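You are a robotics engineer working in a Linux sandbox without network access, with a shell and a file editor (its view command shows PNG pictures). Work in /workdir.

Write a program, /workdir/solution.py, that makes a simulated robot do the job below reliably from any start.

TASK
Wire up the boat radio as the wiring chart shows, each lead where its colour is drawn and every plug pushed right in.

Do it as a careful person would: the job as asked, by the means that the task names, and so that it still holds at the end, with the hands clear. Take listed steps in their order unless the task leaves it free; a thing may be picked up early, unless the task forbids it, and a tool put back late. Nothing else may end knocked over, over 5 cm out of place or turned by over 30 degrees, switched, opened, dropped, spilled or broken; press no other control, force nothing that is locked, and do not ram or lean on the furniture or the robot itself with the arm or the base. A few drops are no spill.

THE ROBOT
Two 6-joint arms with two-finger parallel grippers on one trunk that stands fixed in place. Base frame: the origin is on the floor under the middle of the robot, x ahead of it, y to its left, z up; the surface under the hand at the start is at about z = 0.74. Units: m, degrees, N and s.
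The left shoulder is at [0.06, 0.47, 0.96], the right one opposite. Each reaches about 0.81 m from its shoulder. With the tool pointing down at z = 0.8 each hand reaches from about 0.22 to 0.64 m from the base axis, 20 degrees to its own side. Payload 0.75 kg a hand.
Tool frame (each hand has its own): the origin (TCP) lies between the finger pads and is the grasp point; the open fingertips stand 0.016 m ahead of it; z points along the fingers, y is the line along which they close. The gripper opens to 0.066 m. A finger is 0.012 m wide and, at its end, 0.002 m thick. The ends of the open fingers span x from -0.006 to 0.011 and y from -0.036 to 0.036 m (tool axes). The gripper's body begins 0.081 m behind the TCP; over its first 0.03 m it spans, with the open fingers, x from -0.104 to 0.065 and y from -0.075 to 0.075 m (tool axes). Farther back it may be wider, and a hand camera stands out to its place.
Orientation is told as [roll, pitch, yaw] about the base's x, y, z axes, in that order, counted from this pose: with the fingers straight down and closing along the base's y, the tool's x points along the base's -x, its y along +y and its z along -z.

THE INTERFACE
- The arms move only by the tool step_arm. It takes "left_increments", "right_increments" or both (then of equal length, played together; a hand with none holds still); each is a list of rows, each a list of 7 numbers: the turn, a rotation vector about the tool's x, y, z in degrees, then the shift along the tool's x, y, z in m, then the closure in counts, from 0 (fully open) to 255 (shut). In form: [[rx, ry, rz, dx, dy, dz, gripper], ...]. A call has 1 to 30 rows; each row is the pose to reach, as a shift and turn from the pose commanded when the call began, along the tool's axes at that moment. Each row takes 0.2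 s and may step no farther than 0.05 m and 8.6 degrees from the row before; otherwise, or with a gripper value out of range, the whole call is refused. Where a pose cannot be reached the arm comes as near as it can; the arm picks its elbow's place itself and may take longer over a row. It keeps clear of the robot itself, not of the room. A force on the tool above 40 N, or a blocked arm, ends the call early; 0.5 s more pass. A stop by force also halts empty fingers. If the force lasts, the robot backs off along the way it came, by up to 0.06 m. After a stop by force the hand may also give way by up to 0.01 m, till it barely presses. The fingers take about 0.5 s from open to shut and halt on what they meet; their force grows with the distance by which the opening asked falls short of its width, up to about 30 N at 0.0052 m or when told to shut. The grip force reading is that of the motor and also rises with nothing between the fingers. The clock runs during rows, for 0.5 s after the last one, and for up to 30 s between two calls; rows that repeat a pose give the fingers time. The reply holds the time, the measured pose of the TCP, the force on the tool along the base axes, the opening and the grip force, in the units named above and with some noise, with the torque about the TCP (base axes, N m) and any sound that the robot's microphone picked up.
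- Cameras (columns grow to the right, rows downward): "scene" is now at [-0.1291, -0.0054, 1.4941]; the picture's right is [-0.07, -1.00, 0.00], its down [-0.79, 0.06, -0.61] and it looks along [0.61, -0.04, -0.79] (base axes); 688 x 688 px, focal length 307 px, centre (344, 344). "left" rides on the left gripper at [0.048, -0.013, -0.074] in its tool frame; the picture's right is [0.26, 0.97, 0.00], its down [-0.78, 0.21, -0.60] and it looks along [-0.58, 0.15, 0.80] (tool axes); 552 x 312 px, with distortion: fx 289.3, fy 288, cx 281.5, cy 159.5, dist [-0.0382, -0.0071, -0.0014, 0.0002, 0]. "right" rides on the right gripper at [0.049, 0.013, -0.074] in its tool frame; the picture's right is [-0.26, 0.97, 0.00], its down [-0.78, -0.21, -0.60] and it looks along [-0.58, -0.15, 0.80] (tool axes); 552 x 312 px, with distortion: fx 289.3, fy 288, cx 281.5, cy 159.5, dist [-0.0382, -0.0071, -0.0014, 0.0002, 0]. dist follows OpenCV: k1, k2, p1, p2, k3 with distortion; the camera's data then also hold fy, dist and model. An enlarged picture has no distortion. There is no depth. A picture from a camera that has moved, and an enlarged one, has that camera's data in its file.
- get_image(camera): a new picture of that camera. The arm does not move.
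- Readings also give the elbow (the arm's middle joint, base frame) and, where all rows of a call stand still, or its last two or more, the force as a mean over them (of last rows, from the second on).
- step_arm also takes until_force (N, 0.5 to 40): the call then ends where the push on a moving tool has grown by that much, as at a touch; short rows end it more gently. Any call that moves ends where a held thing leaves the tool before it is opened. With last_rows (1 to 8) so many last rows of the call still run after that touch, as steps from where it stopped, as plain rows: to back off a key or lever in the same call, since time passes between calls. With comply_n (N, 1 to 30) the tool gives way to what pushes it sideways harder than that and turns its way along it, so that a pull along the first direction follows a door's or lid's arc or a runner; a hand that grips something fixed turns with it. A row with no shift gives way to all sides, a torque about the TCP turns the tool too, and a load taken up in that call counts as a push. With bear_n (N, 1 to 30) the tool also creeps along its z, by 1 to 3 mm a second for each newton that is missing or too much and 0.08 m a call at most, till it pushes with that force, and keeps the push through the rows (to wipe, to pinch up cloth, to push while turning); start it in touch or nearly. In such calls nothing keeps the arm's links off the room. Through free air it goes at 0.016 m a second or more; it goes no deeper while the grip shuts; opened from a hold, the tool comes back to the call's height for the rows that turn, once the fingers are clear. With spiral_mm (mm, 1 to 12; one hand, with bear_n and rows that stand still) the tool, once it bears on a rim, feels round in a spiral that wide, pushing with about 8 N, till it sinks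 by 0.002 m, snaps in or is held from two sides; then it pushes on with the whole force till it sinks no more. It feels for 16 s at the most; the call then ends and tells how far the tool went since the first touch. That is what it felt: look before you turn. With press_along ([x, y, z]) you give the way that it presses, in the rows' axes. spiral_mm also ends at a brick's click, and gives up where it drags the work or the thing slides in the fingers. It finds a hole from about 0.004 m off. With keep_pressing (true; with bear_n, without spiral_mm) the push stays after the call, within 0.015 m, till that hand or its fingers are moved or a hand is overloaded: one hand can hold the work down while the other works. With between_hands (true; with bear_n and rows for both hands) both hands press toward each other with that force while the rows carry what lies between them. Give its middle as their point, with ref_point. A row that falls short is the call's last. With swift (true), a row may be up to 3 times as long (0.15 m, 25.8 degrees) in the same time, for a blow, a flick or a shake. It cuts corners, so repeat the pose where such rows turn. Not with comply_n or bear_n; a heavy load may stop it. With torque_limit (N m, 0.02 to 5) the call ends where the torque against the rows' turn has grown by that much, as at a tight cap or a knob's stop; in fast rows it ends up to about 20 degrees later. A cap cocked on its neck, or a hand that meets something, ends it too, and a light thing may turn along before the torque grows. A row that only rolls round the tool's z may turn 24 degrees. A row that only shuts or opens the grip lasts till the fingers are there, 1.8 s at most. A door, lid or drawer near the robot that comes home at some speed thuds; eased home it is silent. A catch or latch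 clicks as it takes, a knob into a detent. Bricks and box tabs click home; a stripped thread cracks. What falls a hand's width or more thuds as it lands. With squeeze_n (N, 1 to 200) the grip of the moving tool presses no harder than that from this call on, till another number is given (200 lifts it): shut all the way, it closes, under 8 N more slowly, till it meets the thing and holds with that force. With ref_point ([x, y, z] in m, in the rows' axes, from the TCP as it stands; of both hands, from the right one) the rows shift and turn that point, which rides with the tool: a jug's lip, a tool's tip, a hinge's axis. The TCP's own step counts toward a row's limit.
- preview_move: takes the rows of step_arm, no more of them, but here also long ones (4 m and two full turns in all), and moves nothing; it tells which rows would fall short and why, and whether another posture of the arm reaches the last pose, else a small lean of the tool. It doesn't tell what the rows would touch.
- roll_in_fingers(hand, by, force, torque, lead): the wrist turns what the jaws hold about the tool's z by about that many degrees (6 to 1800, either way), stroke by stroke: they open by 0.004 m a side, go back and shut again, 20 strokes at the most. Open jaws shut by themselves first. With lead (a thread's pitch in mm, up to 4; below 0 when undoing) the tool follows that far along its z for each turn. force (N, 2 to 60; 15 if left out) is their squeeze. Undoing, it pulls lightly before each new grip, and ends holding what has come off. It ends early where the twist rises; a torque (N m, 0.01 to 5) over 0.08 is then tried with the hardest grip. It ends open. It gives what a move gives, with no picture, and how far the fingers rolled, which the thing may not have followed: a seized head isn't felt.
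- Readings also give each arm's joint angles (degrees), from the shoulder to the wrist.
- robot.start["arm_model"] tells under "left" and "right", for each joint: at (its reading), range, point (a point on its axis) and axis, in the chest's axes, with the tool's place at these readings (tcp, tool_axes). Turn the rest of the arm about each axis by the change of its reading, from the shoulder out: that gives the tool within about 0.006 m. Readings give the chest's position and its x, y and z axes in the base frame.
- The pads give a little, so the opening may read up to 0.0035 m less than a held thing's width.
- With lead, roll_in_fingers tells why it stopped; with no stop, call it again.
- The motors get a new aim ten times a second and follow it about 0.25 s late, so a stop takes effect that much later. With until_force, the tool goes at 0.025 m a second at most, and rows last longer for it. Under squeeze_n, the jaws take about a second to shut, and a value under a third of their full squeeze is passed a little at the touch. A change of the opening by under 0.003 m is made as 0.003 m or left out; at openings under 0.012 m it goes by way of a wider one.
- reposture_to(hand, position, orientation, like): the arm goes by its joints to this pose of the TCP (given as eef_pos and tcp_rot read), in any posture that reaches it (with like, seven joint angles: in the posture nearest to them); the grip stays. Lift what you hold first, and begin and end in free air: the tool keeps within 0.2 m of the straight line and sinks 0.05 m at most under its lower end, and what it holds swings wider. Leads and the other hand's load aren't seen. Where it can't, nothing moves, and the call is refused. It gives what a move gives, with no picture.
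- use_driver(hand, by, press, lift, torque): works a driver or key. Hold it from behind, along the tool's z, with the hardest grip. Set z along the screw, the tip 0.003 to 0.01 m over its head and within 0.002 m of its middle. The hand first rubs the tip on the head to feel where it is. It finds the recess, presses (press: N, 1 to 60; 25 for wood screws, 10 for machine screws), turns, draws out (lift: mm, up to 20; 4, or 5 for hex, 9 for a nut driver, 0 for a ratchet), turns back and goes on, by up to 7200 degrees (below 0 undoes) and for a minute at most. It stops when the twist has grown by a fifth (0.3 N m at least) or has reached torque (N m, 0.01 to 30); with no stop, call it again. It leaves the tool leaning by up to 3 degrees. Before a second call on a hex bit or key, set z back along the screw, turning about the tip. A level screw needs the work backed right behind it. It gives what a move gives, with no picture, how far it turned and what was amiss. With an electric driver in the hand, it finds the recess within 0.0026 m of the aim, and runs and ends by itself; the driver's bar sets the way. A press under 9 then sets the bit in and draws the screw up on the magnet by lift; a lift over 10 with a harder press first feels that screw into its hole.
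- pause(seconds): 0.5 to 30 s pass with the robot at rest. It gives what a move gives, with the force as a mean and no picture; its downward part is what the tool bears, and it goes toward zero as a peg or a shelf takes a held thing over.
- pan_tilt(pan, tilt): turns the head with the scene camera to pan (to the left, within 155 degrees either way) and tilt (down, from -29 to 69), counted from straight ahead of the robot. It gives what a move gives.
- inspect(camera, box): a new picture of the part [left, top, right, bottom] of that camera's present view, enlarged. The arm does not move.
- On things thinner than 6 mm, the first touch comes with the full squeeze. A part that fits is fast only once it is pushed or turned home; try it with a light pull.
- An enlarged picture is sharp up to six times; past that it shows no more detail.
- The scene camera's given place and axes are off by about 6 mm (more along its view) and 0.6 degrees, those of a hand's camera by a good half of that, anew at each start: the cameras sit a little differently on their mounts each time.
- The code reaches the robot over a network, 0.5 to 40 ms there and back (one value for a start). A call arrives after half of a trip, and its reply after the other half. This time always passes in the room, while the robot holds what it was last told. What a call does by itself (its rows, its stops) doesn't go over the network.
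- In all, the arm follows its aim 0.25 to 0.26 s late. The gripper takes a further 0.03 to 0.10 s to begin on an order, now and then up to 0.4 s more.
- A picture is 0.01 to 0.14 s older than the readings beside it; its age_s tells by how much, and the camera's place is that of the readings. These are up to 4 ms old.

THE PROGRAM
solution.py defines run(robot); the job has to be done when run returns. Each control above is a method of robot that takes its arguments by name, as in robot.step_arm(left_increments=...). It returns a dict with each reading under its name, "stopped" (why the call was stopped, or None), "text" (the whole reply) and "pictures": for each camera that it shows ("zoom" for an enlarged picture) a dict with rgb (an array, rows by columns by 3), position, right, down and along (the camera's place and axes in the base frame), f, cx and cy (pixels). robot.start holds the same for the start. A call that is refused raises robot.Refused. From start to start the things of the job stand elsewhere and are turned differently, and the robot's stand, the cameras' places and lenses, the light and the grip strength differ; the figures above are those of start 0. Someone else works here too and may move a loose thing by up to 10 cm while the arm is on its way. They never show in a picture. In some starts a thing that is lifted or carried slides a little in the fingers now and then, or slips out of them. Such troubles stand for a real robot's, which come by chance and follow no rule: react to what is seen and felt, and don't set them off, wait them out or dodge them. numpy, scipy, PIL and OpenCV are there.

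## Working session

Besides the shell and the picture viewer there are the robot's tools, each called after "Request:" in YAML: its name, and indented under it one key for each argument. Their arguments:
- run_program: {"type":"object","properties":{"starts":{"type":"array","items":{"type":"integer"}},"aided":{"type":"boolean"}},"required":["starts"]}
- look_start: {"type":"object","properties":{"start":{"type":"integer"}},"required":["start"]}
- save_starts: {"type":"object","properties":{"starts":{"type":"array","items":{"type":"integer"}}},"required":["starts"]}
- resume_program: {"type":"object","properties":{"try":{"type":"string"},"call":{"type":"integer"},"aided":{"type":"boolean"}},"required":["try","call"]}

Start 0 reads:
time_s: 0.0
left_eef_pos: [0.3422, 0.0837, 1.0026]
left_tcp_rot: [0.8, 0.6, -0.3]
left_contact_force: [-0.5, -0.6, 0.3]
left_ft_torque: [0.01, -0.02, 0.02]
left_gripper_width: 0.0661
left_grip_force: 0.1
left_joint angles: [53.9, 25.3, 0.0, 65.4, 0.0, 90.4, 53.6]
left_elbow: [0.1671, 0.323, 1.206]
right_eef_pos: [0.3128, -0.1639, 1.087]
right_tcp_rot: [-0.5, 0.5, 0.3]
right_contact_force: [-0.6, -0.4, 0.0]
right_ft_torque: [-0.03, -0.01, 0.0]
right_gripper_width: 0.0661
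right_grip_force: 0.0
right_joint angles: [50.4, 8.3, 0.0, 74.4, 0.1, 98.0, 50.1]
right_elbow: [0.1252, -0.391, 1.2479]
chest position: [-0.0001, 0.0001, 0.9601]
chest axes: [[1.0, 0.0, 0.0], [0.0, 1.0, 0.0], [0.0, 0.0, 1.0]]
head pan, tilt: [-4.0, 52.6]
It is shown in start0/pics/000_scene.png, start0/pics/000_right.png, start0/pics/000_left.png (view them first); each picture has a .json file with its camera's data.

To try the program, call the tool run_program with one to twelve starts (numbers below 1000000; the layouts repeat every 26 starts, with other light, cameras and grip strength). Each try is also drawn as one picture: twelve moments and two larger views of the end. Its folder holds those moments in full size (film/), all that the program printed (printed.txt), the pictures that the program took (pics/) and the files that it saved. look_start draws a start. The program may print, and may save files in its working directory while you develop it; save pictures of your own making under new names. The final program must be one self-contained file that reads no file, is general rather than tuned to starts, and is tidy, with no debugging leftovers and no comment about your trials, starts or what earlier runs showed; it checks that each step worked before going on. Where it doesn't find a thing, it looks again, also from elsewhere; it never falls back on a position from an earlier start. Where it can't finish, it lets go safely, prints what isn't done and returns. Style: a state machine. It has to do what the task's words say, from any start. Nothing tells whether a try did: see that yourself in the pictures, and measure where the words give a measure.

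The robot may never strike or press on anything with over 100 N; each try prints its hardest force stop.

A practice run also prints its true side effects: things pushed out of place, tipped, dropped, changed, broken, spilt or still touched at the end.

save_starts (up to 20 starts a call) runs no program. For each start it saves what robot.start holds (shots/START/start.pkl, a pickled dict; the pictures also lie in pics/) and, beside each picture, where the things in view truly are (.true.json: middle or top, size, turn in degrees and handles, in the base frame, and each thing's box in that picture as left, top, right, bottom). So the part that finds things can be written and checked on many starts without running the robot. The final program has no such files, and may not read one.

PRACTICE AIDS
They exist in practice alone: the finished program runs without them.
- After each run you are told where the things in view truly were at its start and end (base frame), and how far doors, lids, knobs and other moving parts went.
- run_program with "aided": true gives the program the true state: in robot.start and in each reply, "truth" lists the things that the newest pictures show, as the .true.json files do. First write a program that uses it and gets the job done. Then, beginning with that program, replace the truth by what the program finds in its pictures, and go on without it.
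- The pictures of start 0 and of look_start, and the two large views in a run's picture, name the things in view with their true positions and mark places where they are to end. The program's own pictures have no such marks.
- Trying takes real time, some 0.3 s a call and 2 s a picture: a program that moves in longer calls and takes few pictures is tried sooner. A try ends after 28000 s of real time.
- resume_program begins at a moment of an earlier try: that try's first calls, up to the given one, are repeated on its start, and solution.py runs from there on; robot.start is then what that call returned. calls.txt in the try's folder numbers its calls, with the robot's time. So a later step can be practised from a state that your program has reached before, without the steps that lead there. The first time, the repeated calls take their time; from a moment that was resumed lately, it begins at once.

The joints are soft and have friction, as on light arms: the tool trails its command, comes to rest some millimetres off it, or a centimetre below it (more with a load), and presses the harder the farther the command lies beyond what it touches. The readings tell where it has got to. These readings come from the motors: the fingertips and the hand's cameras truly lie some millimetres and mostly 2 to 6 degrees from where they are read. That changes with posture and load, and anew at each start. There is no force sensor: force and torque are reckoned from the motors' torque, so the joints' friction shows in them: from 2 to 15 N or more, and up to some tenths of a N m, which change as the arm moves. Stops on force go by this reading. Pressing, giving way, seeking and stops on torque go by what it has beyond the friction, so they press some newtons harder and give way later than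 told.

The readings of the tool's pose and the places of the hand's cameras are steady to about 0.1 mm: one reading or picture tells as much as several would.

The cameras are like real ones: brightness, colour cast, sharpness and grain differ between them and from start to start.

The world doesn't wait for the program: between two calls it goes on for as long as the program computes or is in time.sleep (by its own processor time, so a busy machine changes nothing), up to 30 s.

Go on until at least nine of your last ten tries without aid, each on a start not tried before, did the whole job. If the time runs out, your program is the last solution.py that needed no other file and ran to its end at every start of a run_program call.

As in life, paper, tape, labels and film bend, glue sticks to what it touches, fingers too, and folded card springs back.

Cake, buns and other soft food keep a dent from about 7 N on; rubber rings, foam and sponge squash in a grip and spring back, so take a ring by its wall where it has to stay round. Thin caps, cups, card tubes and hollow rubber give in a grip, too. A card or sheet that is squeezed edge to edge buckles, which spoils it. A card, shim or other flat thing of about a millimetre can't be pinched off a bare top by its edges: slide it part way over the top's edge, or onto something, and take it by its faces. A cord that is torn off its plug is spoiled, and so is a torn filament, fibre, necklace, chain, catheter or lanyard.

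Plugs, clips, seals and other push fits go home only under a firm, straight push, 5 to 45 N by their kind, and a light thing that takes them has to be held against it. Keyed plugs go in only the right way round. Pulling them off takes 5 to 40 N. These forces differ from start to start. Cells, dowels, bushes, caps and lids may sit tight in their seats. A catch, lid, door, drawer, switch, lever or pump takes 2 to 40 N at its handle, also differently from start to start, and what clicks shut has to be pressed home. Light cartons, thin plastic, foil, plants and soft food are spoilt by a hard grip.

```bash
cd /workdir; ls -laR . | head -50; cat start0/pics/*.json; nproc; free -g; python3 -V
```

```text
.:
total 16
drwxr-xr-x  4 agent agent 4096 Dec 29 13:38 .
drwxr-xr-x 22 root  root  4096 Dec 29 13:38 ..
drwxr-xr-x  2 agent agent 4096 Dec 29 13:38 pics
drwxr-xr-x  3 agent agent 4096 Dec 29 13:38 start0

./pics:
total 8
drwxr-xr-x 2 agent agent 4096 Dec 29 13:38 .
drwxr-xr-x 4 agent agent 4096 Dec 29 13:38 ..

./start0:
total 12
drwxr-xr-x 3 agent agent 4096 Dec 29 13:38 .
drwxr-xr-x 4 agent agent 4096 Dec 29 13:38 ..
drwxr-xr-x 2 agent agent 4096 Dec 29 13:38 pics

./start0/pics:
total 1340
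drwxr-xr-x 2 agent agent   4096 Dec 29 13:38 .
drwxr-xr-x 3 agent agent   4096 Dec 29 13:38 ..
-rw-r--r-- 1 agent agent    277 Jan  1  1970 000_left.json
-rw-r--r-- 1 agent agent 237660 Jan  1  1970 000_left.png
-rw-r--r-- 1 agent agent    281 Jan  1  1970 000_right.json
-rw-r--r-- 1 agent agent 279949 Jan  1  1970 000_right.png
-rw-r--r-- 1 agent agent    201 Jan  1  1970 000_scene.json
-rw-r--r-- 1 agent agent 825907 Jan  1  1970 000_scene.png
{"position": [0.2942, 0.0688, 1.0767], "right": [-0.2507, 0.9679, 0.0174], "down": [0.7822, 0.192, 0.5927], "along": [0.5703, 0.1623, -0.8052], "f": 289.3, "cx": 281.5, "cy": 159.5, "fy": 288.0, "dist": [-0.0382, -0.0071, -0.0014, 0.0002, 0], "model": "radial", "age_s": 0.021}{"position": [0.2656, -0.1508, 1.1612], "right": [0.2524, 0.9676, -0.0091], "down": [0.7808, -0.1981, 0.5925], "along": [0.5715, -0.1566, -0.8056], "f": 289.3, "cx": 281.5, "cy": 159.5, "fy": 288.0, "dist": [-0.0382, -0.0071, -0.0014, 0.0002, 0], "model": "radial", "age_s": 0.044}{"position": [-0.1291, -0.0054, 1.4941], "right": [-0.0693, -0.9976, 0.0], "down": [-0.7922, 0.0551, -0.6078], "along": [0.6064, -0.0421, -0.7941], "f": 306.8, "cx": 344.0, "cy": 344.0, "age_s": 0.051}2
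               total        used        free      shared  buff/cache   available
Mem:               3           0           3           0           0           3
Swap:              0           0           0
Python 3.13.15
```

View /workdir/start0/pics/000_scene.png

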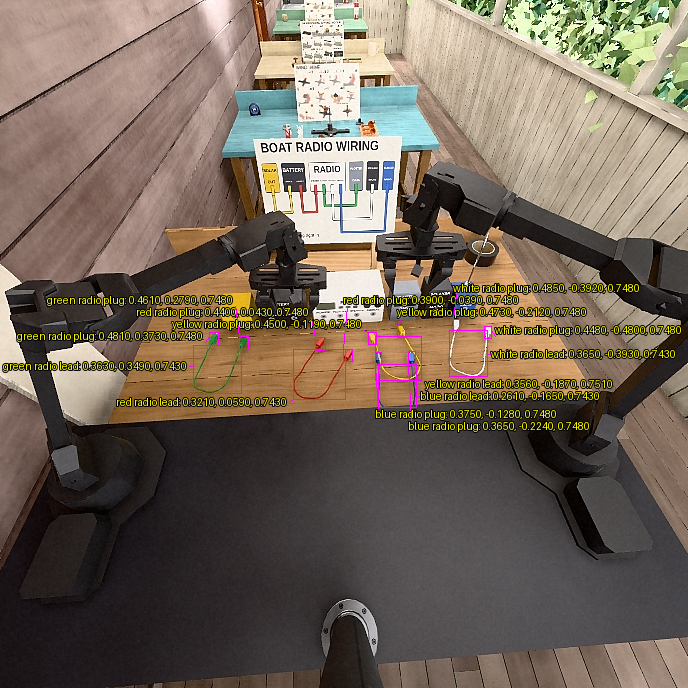

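View /workdir/start0/pics/000_right.png

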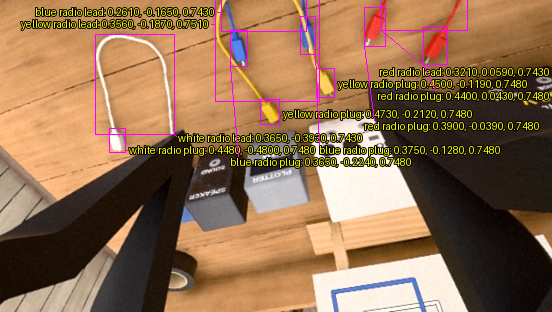

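View /workdir/start0/pics/000_left.png

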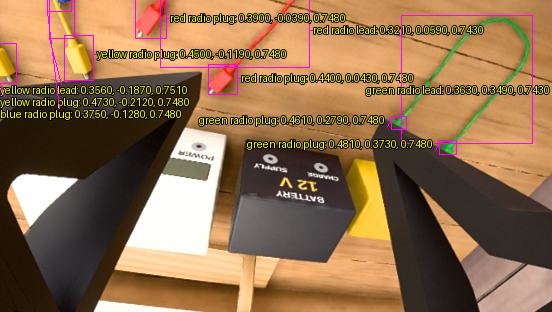

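Request:
save_starts:
  starts: [0,1,2,3,4,5,6,7,8,9,10,11,12,13,14,15,16,17,18,19]

```text
shots/0: start.pkl, pics/000_scene.true.json, pics/000_right.true.json, pics/000_left.true.json
shots/1: start.pkl, pics/000_scene.true.json, pics/000_right.true.json, pics/000_left.true.json
shots/2: start.pkl, pics/000_scene.true.json, pics/000_right.true.json, pics/000_left.true.json
shots/3: start.pkl, pics/000_scene.true.json, pics/000_right.true.json, pics/000_left.true.json
shots/4: start.pkl, pics/000_scene.true.json, pics/000_right.true.json, pics/000_left.true.json
shots/5: start.pkl, pics/000_scene.true.json, pics/000_right.true.json, pics/000_left.true.json
shots/6: start.pkl, pics/000_scene.true.json, pics/000_right.true.json, pics/000_left.true.json
shots/7: start.pkl, pics/000_scene.true.json, pics/000_right.true.json, pics/000_left.true.json
shots/8: start.pkl, pics/000_scene.true.json, pics/000_right.true.json, pics/000_left.true.json
shots/9: start.pkl, pics/000_scene.true.json, pics/000_right.true.json, pics/000_left.true.json
shots/10: start.pkl, pics/000_scene.true.json, pics/000_right.true.json, pics/000_left.true.json
shots/11: start.pkl, pics/000_scene.true.json, pics/000_right.true.json, pics/000_left.true.json
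shots/12: start.pkl, pics/000_scene.true.json, pics/000_right.true.json, pics/000_left.true.json
shots/13: start.pkl, pics/000_scene.true.json, pics/000_right.true.json, pics/000_left.true.json
shots/14: start.pkl, pics/000_scene.true.json, pics/000_right.true.json, pics/000_left.true.json
shots/15: start.pkl, pics/000_scene.true.json, pics/000_right.true.json, pics/000_left.true.json
shots/16: start.pkl, pics/000_scene.true.json, pics/000_right.true.json, pics/000_left.true.json
shots/17: start.pkl, pics/000_scene.true.json, pics/000_right.true.json, pics/000_left.true.json
shots/18: start.pkl, pics/000_scene.true.json, pics/000_right.true.json, pics/000_left.true.json
shots/19: start.pkl, pics/000_scene.true.json, pics/000_right.true.json, pics/000_left.true.json
```

Request:
look_start:
  start: 1

```text
time_s: 0.0
left_eef_pos: [0.279, 0.0746, 1.0766]
left_tcp_rot: [0.8, 0.4, -0.2]
left_contact_force: [0.2, -0.1, -0.5]
left_ft_torque: [0.04, 0.02, 0.01]
left_gripper_width: 0.0661
left_grip_force: 0.0
left_joint angles: [61.0, 20.5, 0.0, 58.8, 0.0, 101.7, 60.8]
left_elbow: [0.138, 0.3293, 1.22]
right_eef_pos: [0.367, -0.1981, 1.004]
right_tcp_rot: [-0.6, 0.7, 0.3]
right_contact_force: [0.4, -0.8, -0.4]
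right_ft_torque: [0.01, -0.01, 0.01]
right_gripper_width: 0.0661
right_grip_force: 0.1
right_joint angles: [41.6, 11.0, 0.0, 86.5, 0.0, 83.4, 41.3]
right_elbow: [0.1469, -0.3929, 1.2431]
chest position: [0.0, 0.0001, 0.9602]
chest axes: [[1.0, 0.0, 0.0], [0.0, 1.0, 0.0], [0.0, 0.0, 1.0]]
head pan, tilt: [-8.5, 46.3]
pictures: runs/002_start1/pics/000_scene.png, runs/002_start1/pics/000_right.png, runs/002_start1/pics/000_left.png
```

```bash
cd /workdir; ls shots/0 shots/0/pics runs/*; python3 -c "
import json,pickle
for c in ['scene','left','right']:
    d=json.load(open(f'shots/0/pics/000_{c}.true.json'))
    print(c, type(d))
    if isinstance(d,dict):
        for k,v in d.items():
            if isinstance(v,list):
                for x in v: print('  ',x)
            else: print(k,v)
    else:
        for x in d: print('  ',x)
s=pickle.load(open('shots/0/start.pkl','rb'))
for k,v in s.items():
    if k!='pictures': print(k,v)
for k,v in s['pictures'].items(): print(k,{a:(b if a!='rgb' else b.shape) for a,b in v.items()})
"
```

```text
runs/002_start1:
pics

shots/0:
pics
start.pkl

shots/0/pics:
000_left.json
000_left.png
000_left.true.json
000_right.json
000_right.png
000_right.true.json
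000_scene.json
000_scene.png
000_scene.true.json
scene <class 'dict'>
time_s 0.0
   {'name': 'yellow radio lead', 'centre': [0.356, -0.187, 0.751], 'corners': [[0.304, -0.154, 0.758], [0.321, -0.237, 0.745], [0.451, -0.218, 0.748], [0.428, -0.125, 0.748]], 'top_z': 0.765, 'box': [375, 336, 421, 380]}
   {'name': 'yellow radio plug', 'centre': [0.45, -0.119, 0.748], 'size': [0.016, 0.016, 0.05], 'yaw': -76.0, 'tilt': 90, 'foot_top_z': [0.74, 0.756], 'box': [368, 332, 376, 344]}
   {'name': 'yellow radio plug', 'centre': [0.473, -0.212, 0.748], 'size': [0.016, 0.016, 0.05], 'yaw': -76.0, 'tilt': 90, 'foot_top_z': [0.74, 0.756], 'box': [397, 325, 405, 337]}
   {'name': 'red radio lead', 'centre': [0.321, 0.059, 0.743], 'corners': [[0.259, 0.053, 0.742], [0.37, -0.027, 0.748], [0.421, 0.054, 0.748], [0.289, 0.117, 0.742]], 'top_z': 0.748, 'box': [293, 349, 345, 399]}
   {'name': 'red radio plug', 'centre': [0.44, 0.043, 0.748], 'size': [0.016, 0.016, 0.05], 'yaw': -122.0, 'tilt': 90, 'foot_top_z': [0.74, 0.756], 'box': [315, 337, 325, 350]}
   {'name': 'red radio plug', 'centre': [0.39, -0.039, 0.748], 'size': [0.016, 0.016, 0.05], 'yaw': -122.0, 'tilt': 90, 'foot_top_z': [0.74, 0.756], 'box': [343, 349, 352, 361]}
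   {'name': 'green radio lead', 'centre': [0.363, 0.349, 0.743], 'corners': [[0.303, 0.325, 0.742], [0.439, 0.284, 0.748], [0.459, 0.378, 0.748], [0.317, 0.395, 0.742]], 'top_z': 0.748, 'box': [193, 345, 241, 393]}
   {'name': 'green radio plug', 'centre': [0.481, 0.373, 0.748], 'size': [0.016, 0.016, 0.05], 'yaw': -102.0, 'tilt': 90, 'foot_top_z': [0.74, 0.756], 'box': [209, 332, 218, 345]}
   {'name': 'green radio plug', 'centre': [0.461, 0.279, 0.748], 'size': [0.016, 0.016, 0.05], 'yaw': -102.0, 'tilt': 90, 'foot_top_z': [0.74, 0.756], 'box': [239, 336, 248, 349]}
   {'name': 'white radio lead', 'centre': [0.365, -0.393, 0.743], 'corners': [[0.301, -0.405, 0.742], [0.427, -0.471, 0.748], [0.464, -0.383, 0.748], [0.329, -0.338, 0.742]], 'top_z': 0.748, 'box': [449, 330, 487, 376]}
   {'name': 'white radio plug', 'centre': [0.485, -0.392, 0.748], 'size': [0.016, 0.016, 0.05], 'yaw': -113.0, 'tilt': 90, 'foot_top_z': [0.74, 0.756], 'box': [453, 319, 459, 330]}
   {'name': 'white radio plug', 'centre': [0.448, -0.48, 0.748], 'size': [0.016, 0.016, 0.05], 'yaw': -113.0, 'tilt': 90, 'foot_top_z': [0.74, 0.756], 'box': [484, 326, 491, 338]}
   {'name': 'blue radio lead', 'centre': [0.261, -0.165, 0.743], 'corners': [[0.197, -0.188, 0.742], [0.343, -0.222, 0.748], [0.352, -0.126, 0.748], [0.22, -0.123, 0.742]], 'top_z': 0.748, 'box': [378, 364, 416, 407]}
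   {'name': 'blue radio plug', 'centre': [0.375, -0.128, 0.748], 'size': [0.016, 0.016, 0.05], 'yaw': -96.0, 'tilt': 90, 'foot_top_z': [0.74, 0.756], 'box': [375, 352, 381, 365]}
   {'name': 'blue radio plug', 'centre': [0.365, -0.224, 0.748], 'size': [0.016, 0.016, 0.05], 'yaw': -96.0, 'tilt': 90, 'foot_top_z': [0.74, 0.756], 'box': [408, 351, 415, 365]}
left <class 'dict'>
time_s 0.0
   {'name': 'yellow radio lead', 'centre': [0.356, -0.187, 0.751], 'corners': [[0.304, -0.154, 0.758], [0.321, -0.237, 0.745], [0.451, -0.218, 0.748], [0.428, -0.125, 0.748]], 'top_z': 0.765, 'box': [49, -7, 74, 38]}
   {'name': 'yellow radio plug', 'centre': [0.45, -0.119, 0.748], 'size': [0.016, 0.016, 0.05], 'yaw': -76.0, 'tilt': 90, 'foot_top_z': [0.74, 0.756], 'box': [64, 35, 93, 80]}
   {'name': 'yellow radio plug', 'centre': [0.473, -0.212, 0.748], 'size': [0.016, 0.016, 0.05], 'yaw': -76.0, 'tilt': 90, 'foot_top_z': [0.74, 0.756], 'box': [-7, 43, 16, 83]}
   {'name': 'red radio lead', 'centre': [0.321, 0.059, 0.743], 'corners': [[0.259, 0.053, 0.742], [0.37, -0.027, 0.748], [0.421, 0.054, 0.748], [0.289, 0.117, 0.742]], 'top_z': 0.748, 'box': [160, -12, 309, 67]}
   {'name': 'red radio plug', 'centre': [0.44, 0.043, 0.748], 'size': [0.016, 0.016, 0.05], 'yaw': -122.0, 'tilt': 90, 'foot_top_z': [0.74, 0.756], 'box': [208, 64, 237, 94]}
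   {'name': 'red radio plug', 'centre': [0.39, -0.039, 0.748], 'size': [0.016, 0.016, 0.05], 'yaw': -122.0, 'tilt': 90, 'foot_top_z': [0.74, 0.756], 'box': [135, -1, 166, 38]}
   {'name': 'green radio lead', 'centre': [0.363, 0.349, 0.743], 'corners': [[0.303, 0.325, 0.742], [0.439, 0.284, 0.748], [0.459, 0.378, 0.748], [0.317, 0.395, 0.742]], 'top_z': 0.748, 'box': [401, 15, 532, 143]}
   {'name': 'green radio plug', 'centre': [0.481, 0.373, 0.748], 'size': [0.016, 0.016, 0.05], 'yaw': -102.0, 'tilt': 90, 'foot_top_z': [0.74, 0.756], 'box': [439, 140, 456, 154]}
   {'name': 'green radio plug', 'centre': [0.461, 0.279, 0.748], 'size': [0.016, 0.016, 0.05], 'yaw': -102.0, 'tilt': 90, 'foot_top_z': [0.74, 0.756], 'box': [391, 116, 406, 129]}
   {'name': 'white radio lead', 'centre': [0.365, -0.393, 0.743], 'corners': [[0.301, -0.405, 0.742], [0.427, -0.471, 0.748], [0.464, -0.383, 0.748], [0.329, -0.338, 0.742]], 'top_z': 0.748}
   {'name': 'white radio plug', 'centre': [0.485, -0.392, 0.748], 'size': [0.016, 0.016, 0.05], 'yaw': -113.0, 'tilt': 90, 'foot_top_z': [0.74, 0.756]}
   {'name': 'white radio plug', 'centre': [0.448, -0.48, 0.748], 'size': [0.016, 0.016, 0.05], 'yaw': -113.0, 'tilt': 90, 'foot_top_z': [0.74, 0.756]}
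   {'name': 'blue radio lead', 'centre': [0.261, -0.165, 0.743], 'corners': [[0.197, -0.188, 0.742], [0.343, -0.222, 0.748], [0.352, -0.126, 0.748], [0.22, -0.123, 0.742]], 'top_z': 0.748}
   {'name': 'blue radio plug', 'centre': [0.375, -0.128, 0.748], 'size': [0.016, 0.016, 0.05], 'yaw': -96.0, 'tilt': 90, 'foot_top_z': [0.74, 0.756], 'box': [47, -7, 71, 11]}
   {'name': 'blue radio plug', 'centre': [0.365, -0.224, 0.748], 'size': [0.016, 0.016, 0.05], 'yaw': -96.0, 'tilt': 90, 'foot_top_z': [0.74, 0.756]}
right <class 'dict'>
time_s 0.0
   {'name': 'yellow radio lead', 'centre': [0.356, -0.187, 0.751], 'corners': [[0.304, -0.154, 0.758], [0.321, -0.237, 0.745], [0.451, -0.218, 0.748], [0.428, -0.125, 0.748]], 'top_z': 0.765, 'box': [215, -11, 319, 101]}
   {'name': 'yellow radio plug', 'centre': [0.45, -0.119, 0.748], 'size': [0.016, 0.016, 0.05], 'yaw': -76.0, 'tilt': 90, 'foot_top_z': [0.74, 0.756], 'box': [316, 68, 334, 97]}
   {'name': 'yellow radio plug', 'centre': [0.473, -0.212, 0.748], 'size': [0.016, 0.016, 0.05], 'yaw': -76.0, 'tilt': 90, 'foot_top_z': [0.74, 0.756], 'box': [260, 99, 279, 124]}
   {'name': 'red radio lead', 'centre': [0.321, 0.059, 0.743], 'corners': [[0.259, 0.053, 0.742], [0.37, -0.027, 0.748], [0.421, 0.054, 0.748], [0.289, 0.117, 0.742]], 'top_z': 0.748, 'box': [381, -11, 467, 30]}
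   {'name': 'red radio plug', 'centre': [0.44, 0.043, 0.748], 'size': [0.016, 0.016, 0.05], 'yaw': -122.0, 'tilt': 90, 'foot_top_z': [0.74, 0.756], 'box': [423, 27, 447, 64]}
   {'name': 'red radio plug', 'centre': [0.39, -0.039, 0.748], 'size': [0.016, 0.016, 0.05], 'yaw': -122.0, 'tilt': 90, 'foot_top_z': [0.74, 0.756], 'box': [364, 7, 385, 46]}
   {'name': 'green radio lead', 'centre': [0.363, 0.349, 0.743], 'corners': [[0.303, 0.325, 0.742], [0.439, 0.284, 0.748], [0.459, 0.378, 0.748], [0.317, 0.395, 0.742]], 'top_z': 0.748}
   {'name': 'green radio plug', 'centre': [0.481, 0.373, 0.748], 'size': [0.016, 0.016, 0.05], 'yaw': -102.0, 'tilt': 90, 'foot_top_z': [0.74, 0.756]}
   {'name': 'green radio plug', 'centre': [0.461, 0.279, 0.748], 'size': [0.016, 0.016, 0.05], 'yaw': -102.0, 'tilt': 90, 'foot_top_z': [0.74, 0.756]}
   {'name': 'white radio lead', 'centre': [0.365, -0.393, 0.743], 'corners': [[0.301, -0.405, 0.742], [0.427, -0.471, 0.748], [0.464, -0.383, 0.748], [0.329, -0.338, 0.742]], 'top_z': 0.748, 'box': [95, 34, 174, 134]}
   {'name': 'white radio plug', 'centre': [0.485, -0.392, 0.748], 'size': [0.016, 0.016, 0.05], 'yaw': -113.0, 'tilt': 90, 'foot_top_z': [0.74, 0.756]}
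   {'name': 'white radio plug', 'centre': [0.448, -0.48, 0.748], 'size': [0.016, 0.016, 0.05], 'yaw': -113.0, 'tilt': 90, 'foot_top_z': [0.74, 0.756], 'box': [109, 128, 125, 152]}
   {'name': 'blue radio lead', 'centre': [0.261, -0.165, 0.743], 'corners': [[0.197, -0.188, 0.742], [0.343, -0.222, 0.748], [0.352, -0.126, 0.748], [0.22, -0.123, 0.742]], 'top_z': 0.748, 'box': [221, -12, 306, 31]}
   {'name': 'blue radio plug', 'centre': [0.375, -0.128, 0.748], 'size': [0.016, 0.016, 0.05], 'yaw': -96.0, 'tilt': 90, 'foot_top_z': [0.74, 0.756], 'box': [300, 16, 315, 54]}
   {'name': 'blue radio plug', 'centre': [0.365, -0.224, 0.748], 'size': [0.016, 0.016, 0.05], 'yaw': -96.0, 'tilt': 90, 'foot_top_z': [0.74, 0.756], 'box': [230, 30, 247, 66]}
stopped None
text time_s: 0.0
left_eef_pos: [0.3422, 0.0837, 1.0026]
left_tcp_rot: [0.8, 0.6, -0.3]
left_contact_force: [-0.5, -0.6, 0.3]
left_ft_torque: [0.01, -0.02, 0.02]
left_gripper_width: 0.0661
left_grip_force: 0.1
left_joint angles: [53.9, 25.3, 0.0, 65.4, 0.0, 90.4, 53.6]
left_elbow: [0.1671, 0.323, 1.206]
right_eef_pos: [0.3128, -0.1639, 1.087]
right_tcp_rot: [-0.5, 0.5, 0.3]
right_contact_force: [-0.6, -0.4, 0.0]
right_ft_torque: [-0.03, -0.01, 0.0]
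right_gripper_width: 0.0661
right_grip_force: 0.0
right_joint angles: [50.4, 8.3, 0.0, 74.4, 0.1, 98.0, 50.1]
right_elbow: [0.1252, -0.391, 1.2479]
chest position: [-0.0001, 0.0001, 0.9601]
chest axes: [[1.0, 0.0, 0.0], [0.0, 1.0, 0.0], [0.0, 0.0, 1.0]]
head pan, tilt: [-4.0, 52.6]
time_s 0.0
left_eef_pos [0.3422, 0.0837, 1.0026]
left_tcp_rot [0.8, 0.6, -0.3]
left_contact_force [-0.5, -0.6, 0.3]
left_ft_torque [0.01, -0.02, 0.02]
left_gripper_width 0.0661
left_grip_force 0.1
left_joint angles [53.9, 25.3, 0.0, 65.4, 0.0, 90.4, 53.6]
left_elbow [0.1671, 0.323, 1.206]
right_eef_pos [0.3128, -0.1639, 1.087]
right_tcp_rot [-0.5, 0.5, 0.3]
right_contact_force [-0.6, -0.4, 0.0]
right_ft_torque [-0.03, -0.01, 0.0]
right_gripper_width 0.0661
right_grip_force 0.0
right_joint angles [50.4, 8.3, 0.0, 74.4, 0.1, 98.0, 50.1]
right_elbow [0.1252, -0.391, 1.2479]
chest position [-0.0001, 0.0001, 0.9601]
chest axes [[1.0, 0.0, 0.0], [0.0, 1.0, 0.0], [0.0, 0.0, 1.0]]
head pan, tilt [-4.0, 52.6]
arm_model {'left': {'at': [53.86, 25.3, 0.0, 65.35, 0.01, 90.41, 53.56], 'range': [[-175.0, 175.0], [-104.0, 70.0], [0.0, 0.0], [2.0, 178.0], [-175.0, 175.0], [-105.0, 126.0], [-175.0, 175.0]], 'point': [[0.06, 0.47, -0.048], [0.06, 0.47, 0.0], [0.06, 0.47, 0.0], [0.1673, 0.323, 0.2458], [0.2853, 0.1615, 0.2435], [0.3443, 0.0807, 0.2424], [0.3431, 0.0823, 0.1377]], 'axis': [[0.0, 0.0, -1.0], [0.8076, 0.5897, 0.0], [0.0, 0.0, 0.0], [0.8076, 0.5897, 0.0], [-0.5897, 0.8076, 0.0114], [0.8076, 0.5897, -0.0001], [0.011, -0.0149, 0.9998]], 'slides': [False, False, False, False, False, False, False], 'tcp': [0.3421, 0.0837, 0.0427], 'tool_axes': [[-0.9999, 0.0045, 0.0103], [0.0046, 0.9999, 0.0148], [-0.0102, 0.0149, -0.9998]]}, 'right': {'at': [50.38, 8.26, 0.0, 74.4, 0.11, 98.04, 50.08], 'range': [[-175.0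, 175.0], [-104.0, 70.0], [0.0, 0.0], [2.0, 178.0], [-175.0, 175.0], [-105.0, 126.0], [-175.0, 175.0]], 'point': [[0.06, -0.47, -0.0481], [0.06, -0.47, 0.0], [0.06, -0.47, 0.0], [0.1251, -0.3914, 0.2883], [0.2516, -0.2386, 0.3139], [0.3148, -0.1622, 0.3267], [0.3138, -0.1631, 0.2219]], 'axis': [[0.0, 0.0, 1.0], [-0.7702, 0.6377, 0.0], [0.0, 0.0, 0.0], [-0.7702, 0.6377, 0.0], [0.6325, 0.7639, 0.1278], [-0.7704, 0.6376, 0.0019], [-0.0093, -0.0082, -0.9999]], 'slides': [False, False, False, False, False, False, False], 'tcp': [0.313, -0.1639, 0.1269], 'tool_axes': [[-1.0, -0.0046, 0.0085], [-0.0047, 1.0, -0.0081], [-0.0085, -0.0082, -0.9999]]}}
scene {'position': array([-0.1291, -0.0054,  1.4941]), 'right': array([-0.0693, -0.9976,  0.    ]), 'down': array([-0.7922,  0.0551, -0.6078]), 'along': array([ 0.6064, -0.0421, -0.7941]), 'f': 306.8, 'cx': 344.0, 'cy': 344.0, 'age_s': 0.051, 'rgb': (688, 688, 3)}
right {'position': array([ 0.2656, -0.1508,  1.1612]), 'right': array([ 0.2524,  0.9676, -0.0091]), 'down': array([ 0.7808, -0.1981,  0.5925]), 'along': array([ 0.5715, -0.1566, -0.8056]), 'f': 289.3, 'cx': 281.5, 'cy': 159.5, 'fy': 288.0, 'dist': array([-0.0382, -0.0071, -0.0014,  0.0002,  0.    ]), 'model': 'radial', 'age_s': 0.044, 'rgb': (312, 552, 3)}
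left {'position': array([0.2942, 0.0688, 1.0767]), 'right': array([-0.2507,  0.9679,  0.0174]), 'down': array([0.7822, 0.192 , 0.5927]), 'along': array([ 0.5703,  0.1623, -0.8052]), 'f': 289.3, 'cx': 281.5, 'cy': 159.5, 'fy': 288.0, 'dist': array([-0.0382, -0.0071, -0.0014,  0.0002,  0.    ]), 'model': 'radial', 'age_s': 0.021, 'rgb': (312, 552, 3)}
```

View /workdir/runs/002_start1/pics/000_scene.png

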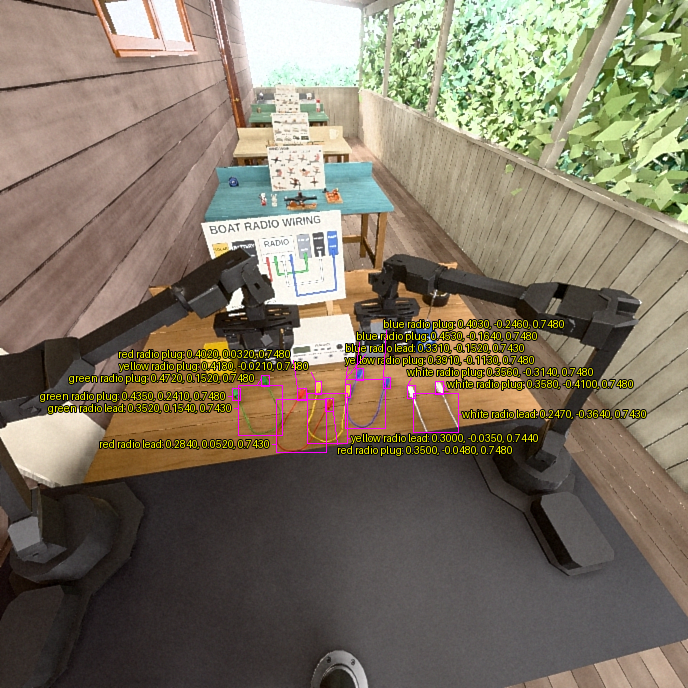

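```bash
cd /workdir; mkdir -p v; cat > mont.py <<'E'
import pickle,numpy as np,cv2,sys
def proj(p,P):
    d=np.array(P)-p['position']; z=d@p['along']
    return p['cx']+p['f']*(d@p['right'])/z, p['cy']+p['f']*(d@p['down'])/z
ims=[]
for s in range(int(sys.argv[1]),int(sys.argv[2])):
    st=pickle.load(open(f'shots/{s}/start.pkl','rb'))
    p=st['pictures']['scene']
    u,v=proj(p,[0.55,0,0.74])
    u=int(u);v=int(v)
    im=cv2.copyMakeBorder(p['rgb'],100,100,100,100,cv2.BORDER_CONSTANT)[v+100-190:v+100+130,u+100-210:u+100+210]
    im=cv2.resize(im,None,fx=1.5,fy=1.5,interpolation=cv2.INTER_CUBIC)
    cv2.putText(im,str(s),(5,25),0,1,(255,0,0),2)
    ims.append(im)
rows=[np.hstack(ims[i:i+3]) for i in range(0,len(ims),3)]
cv2.imwrite('v/m.png',np.vstack(rows)[:,:,::-1])
E
python3 mont.py 0 9
```

```text
(no output)
```

View /workdir/v/m.png

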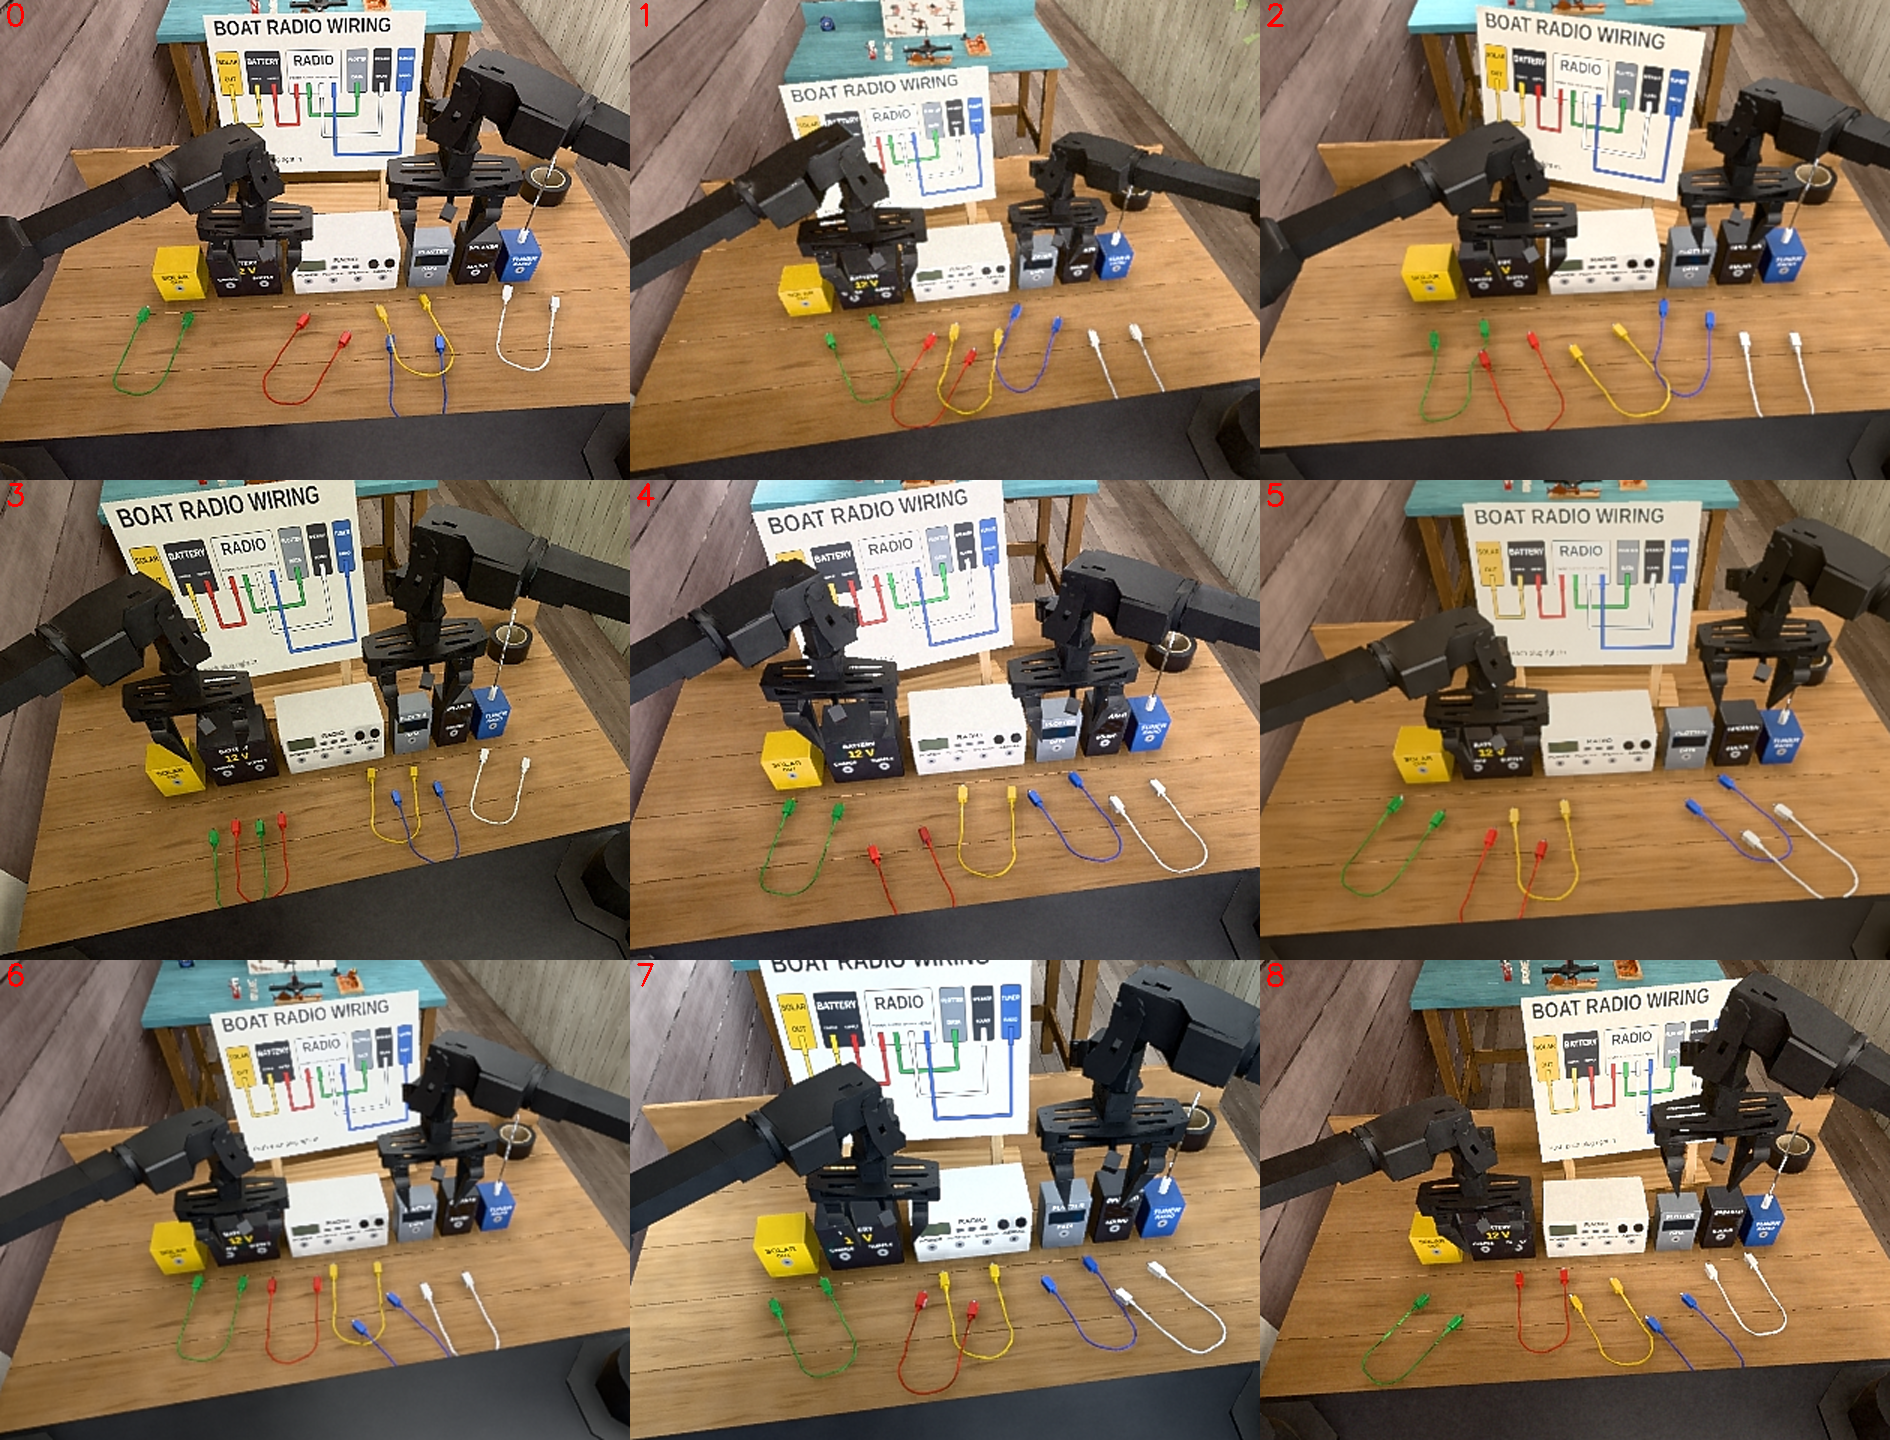

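```bash
cd /workdir; python3 mont.py 9 18; cat > solution.py <<'E'
import numpy as np
from scipy.spatial.transform import Rotation as Rot
R0=np.diag([-1.,1,-1])
def pose(r,h):
    return np.array(r[h+'_eef_pos']), Rot.from_euler('xyz',r[h+'_tcp_rot'],degrees=True).as_matrix()@R0
def proj(p,P):
    d=np.array(P)-p['position']; z=d@p['along']
    return p['cx']+p['f']*(d@p['right'])/z, p['cy']+p['f']*(d@p['down'])/z
def run(robot):
    r=robot.start
    rows={}
    for h,s in(('left',1),('right',-1)):
        p,R=pose(r,h)
        d=R.T@(np.array([0.25,s*0.55*1.0+0,1.05])-p)
        d=R.T@(np.array([0.38,s*0.55,1.05])-p)
        n=14
        rows[h+'_increments']=[[0,0,0,*(d*(i+1)/n),0] for i in range(n)]
    r=robot.step_arm(**rows)
    print(r['text']); print(r['pictures'].keys())
    r=robot.pan_tilt(pan=0,tilt=45)
    print(r['text']); print(r['pictures'].keys())
    r=robot.get_image(camera='scene')
    print(r['text'])
    p=r['pictures']['scene']
    for P,w in (([0.75,0,1.0],90),([0.58,0.18,0.78],58),([0.58,0,0.78],58),([0.58,-0.2,0.78],58),([0.42,-0.0,0.75],58),([0.5,0,0.75],170)):
        u,v=proj(p,P)
        r=robot.inspect(camera='scene',box=[int(u-w),int(v-w),int(u+w),int(v+w)])
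        print(r['text']); z=r['pictures']['zoom']; print({a:(b if a!='rgb' else b.shape) for a,b in z.items()})
E
```

```text
(no output)
```

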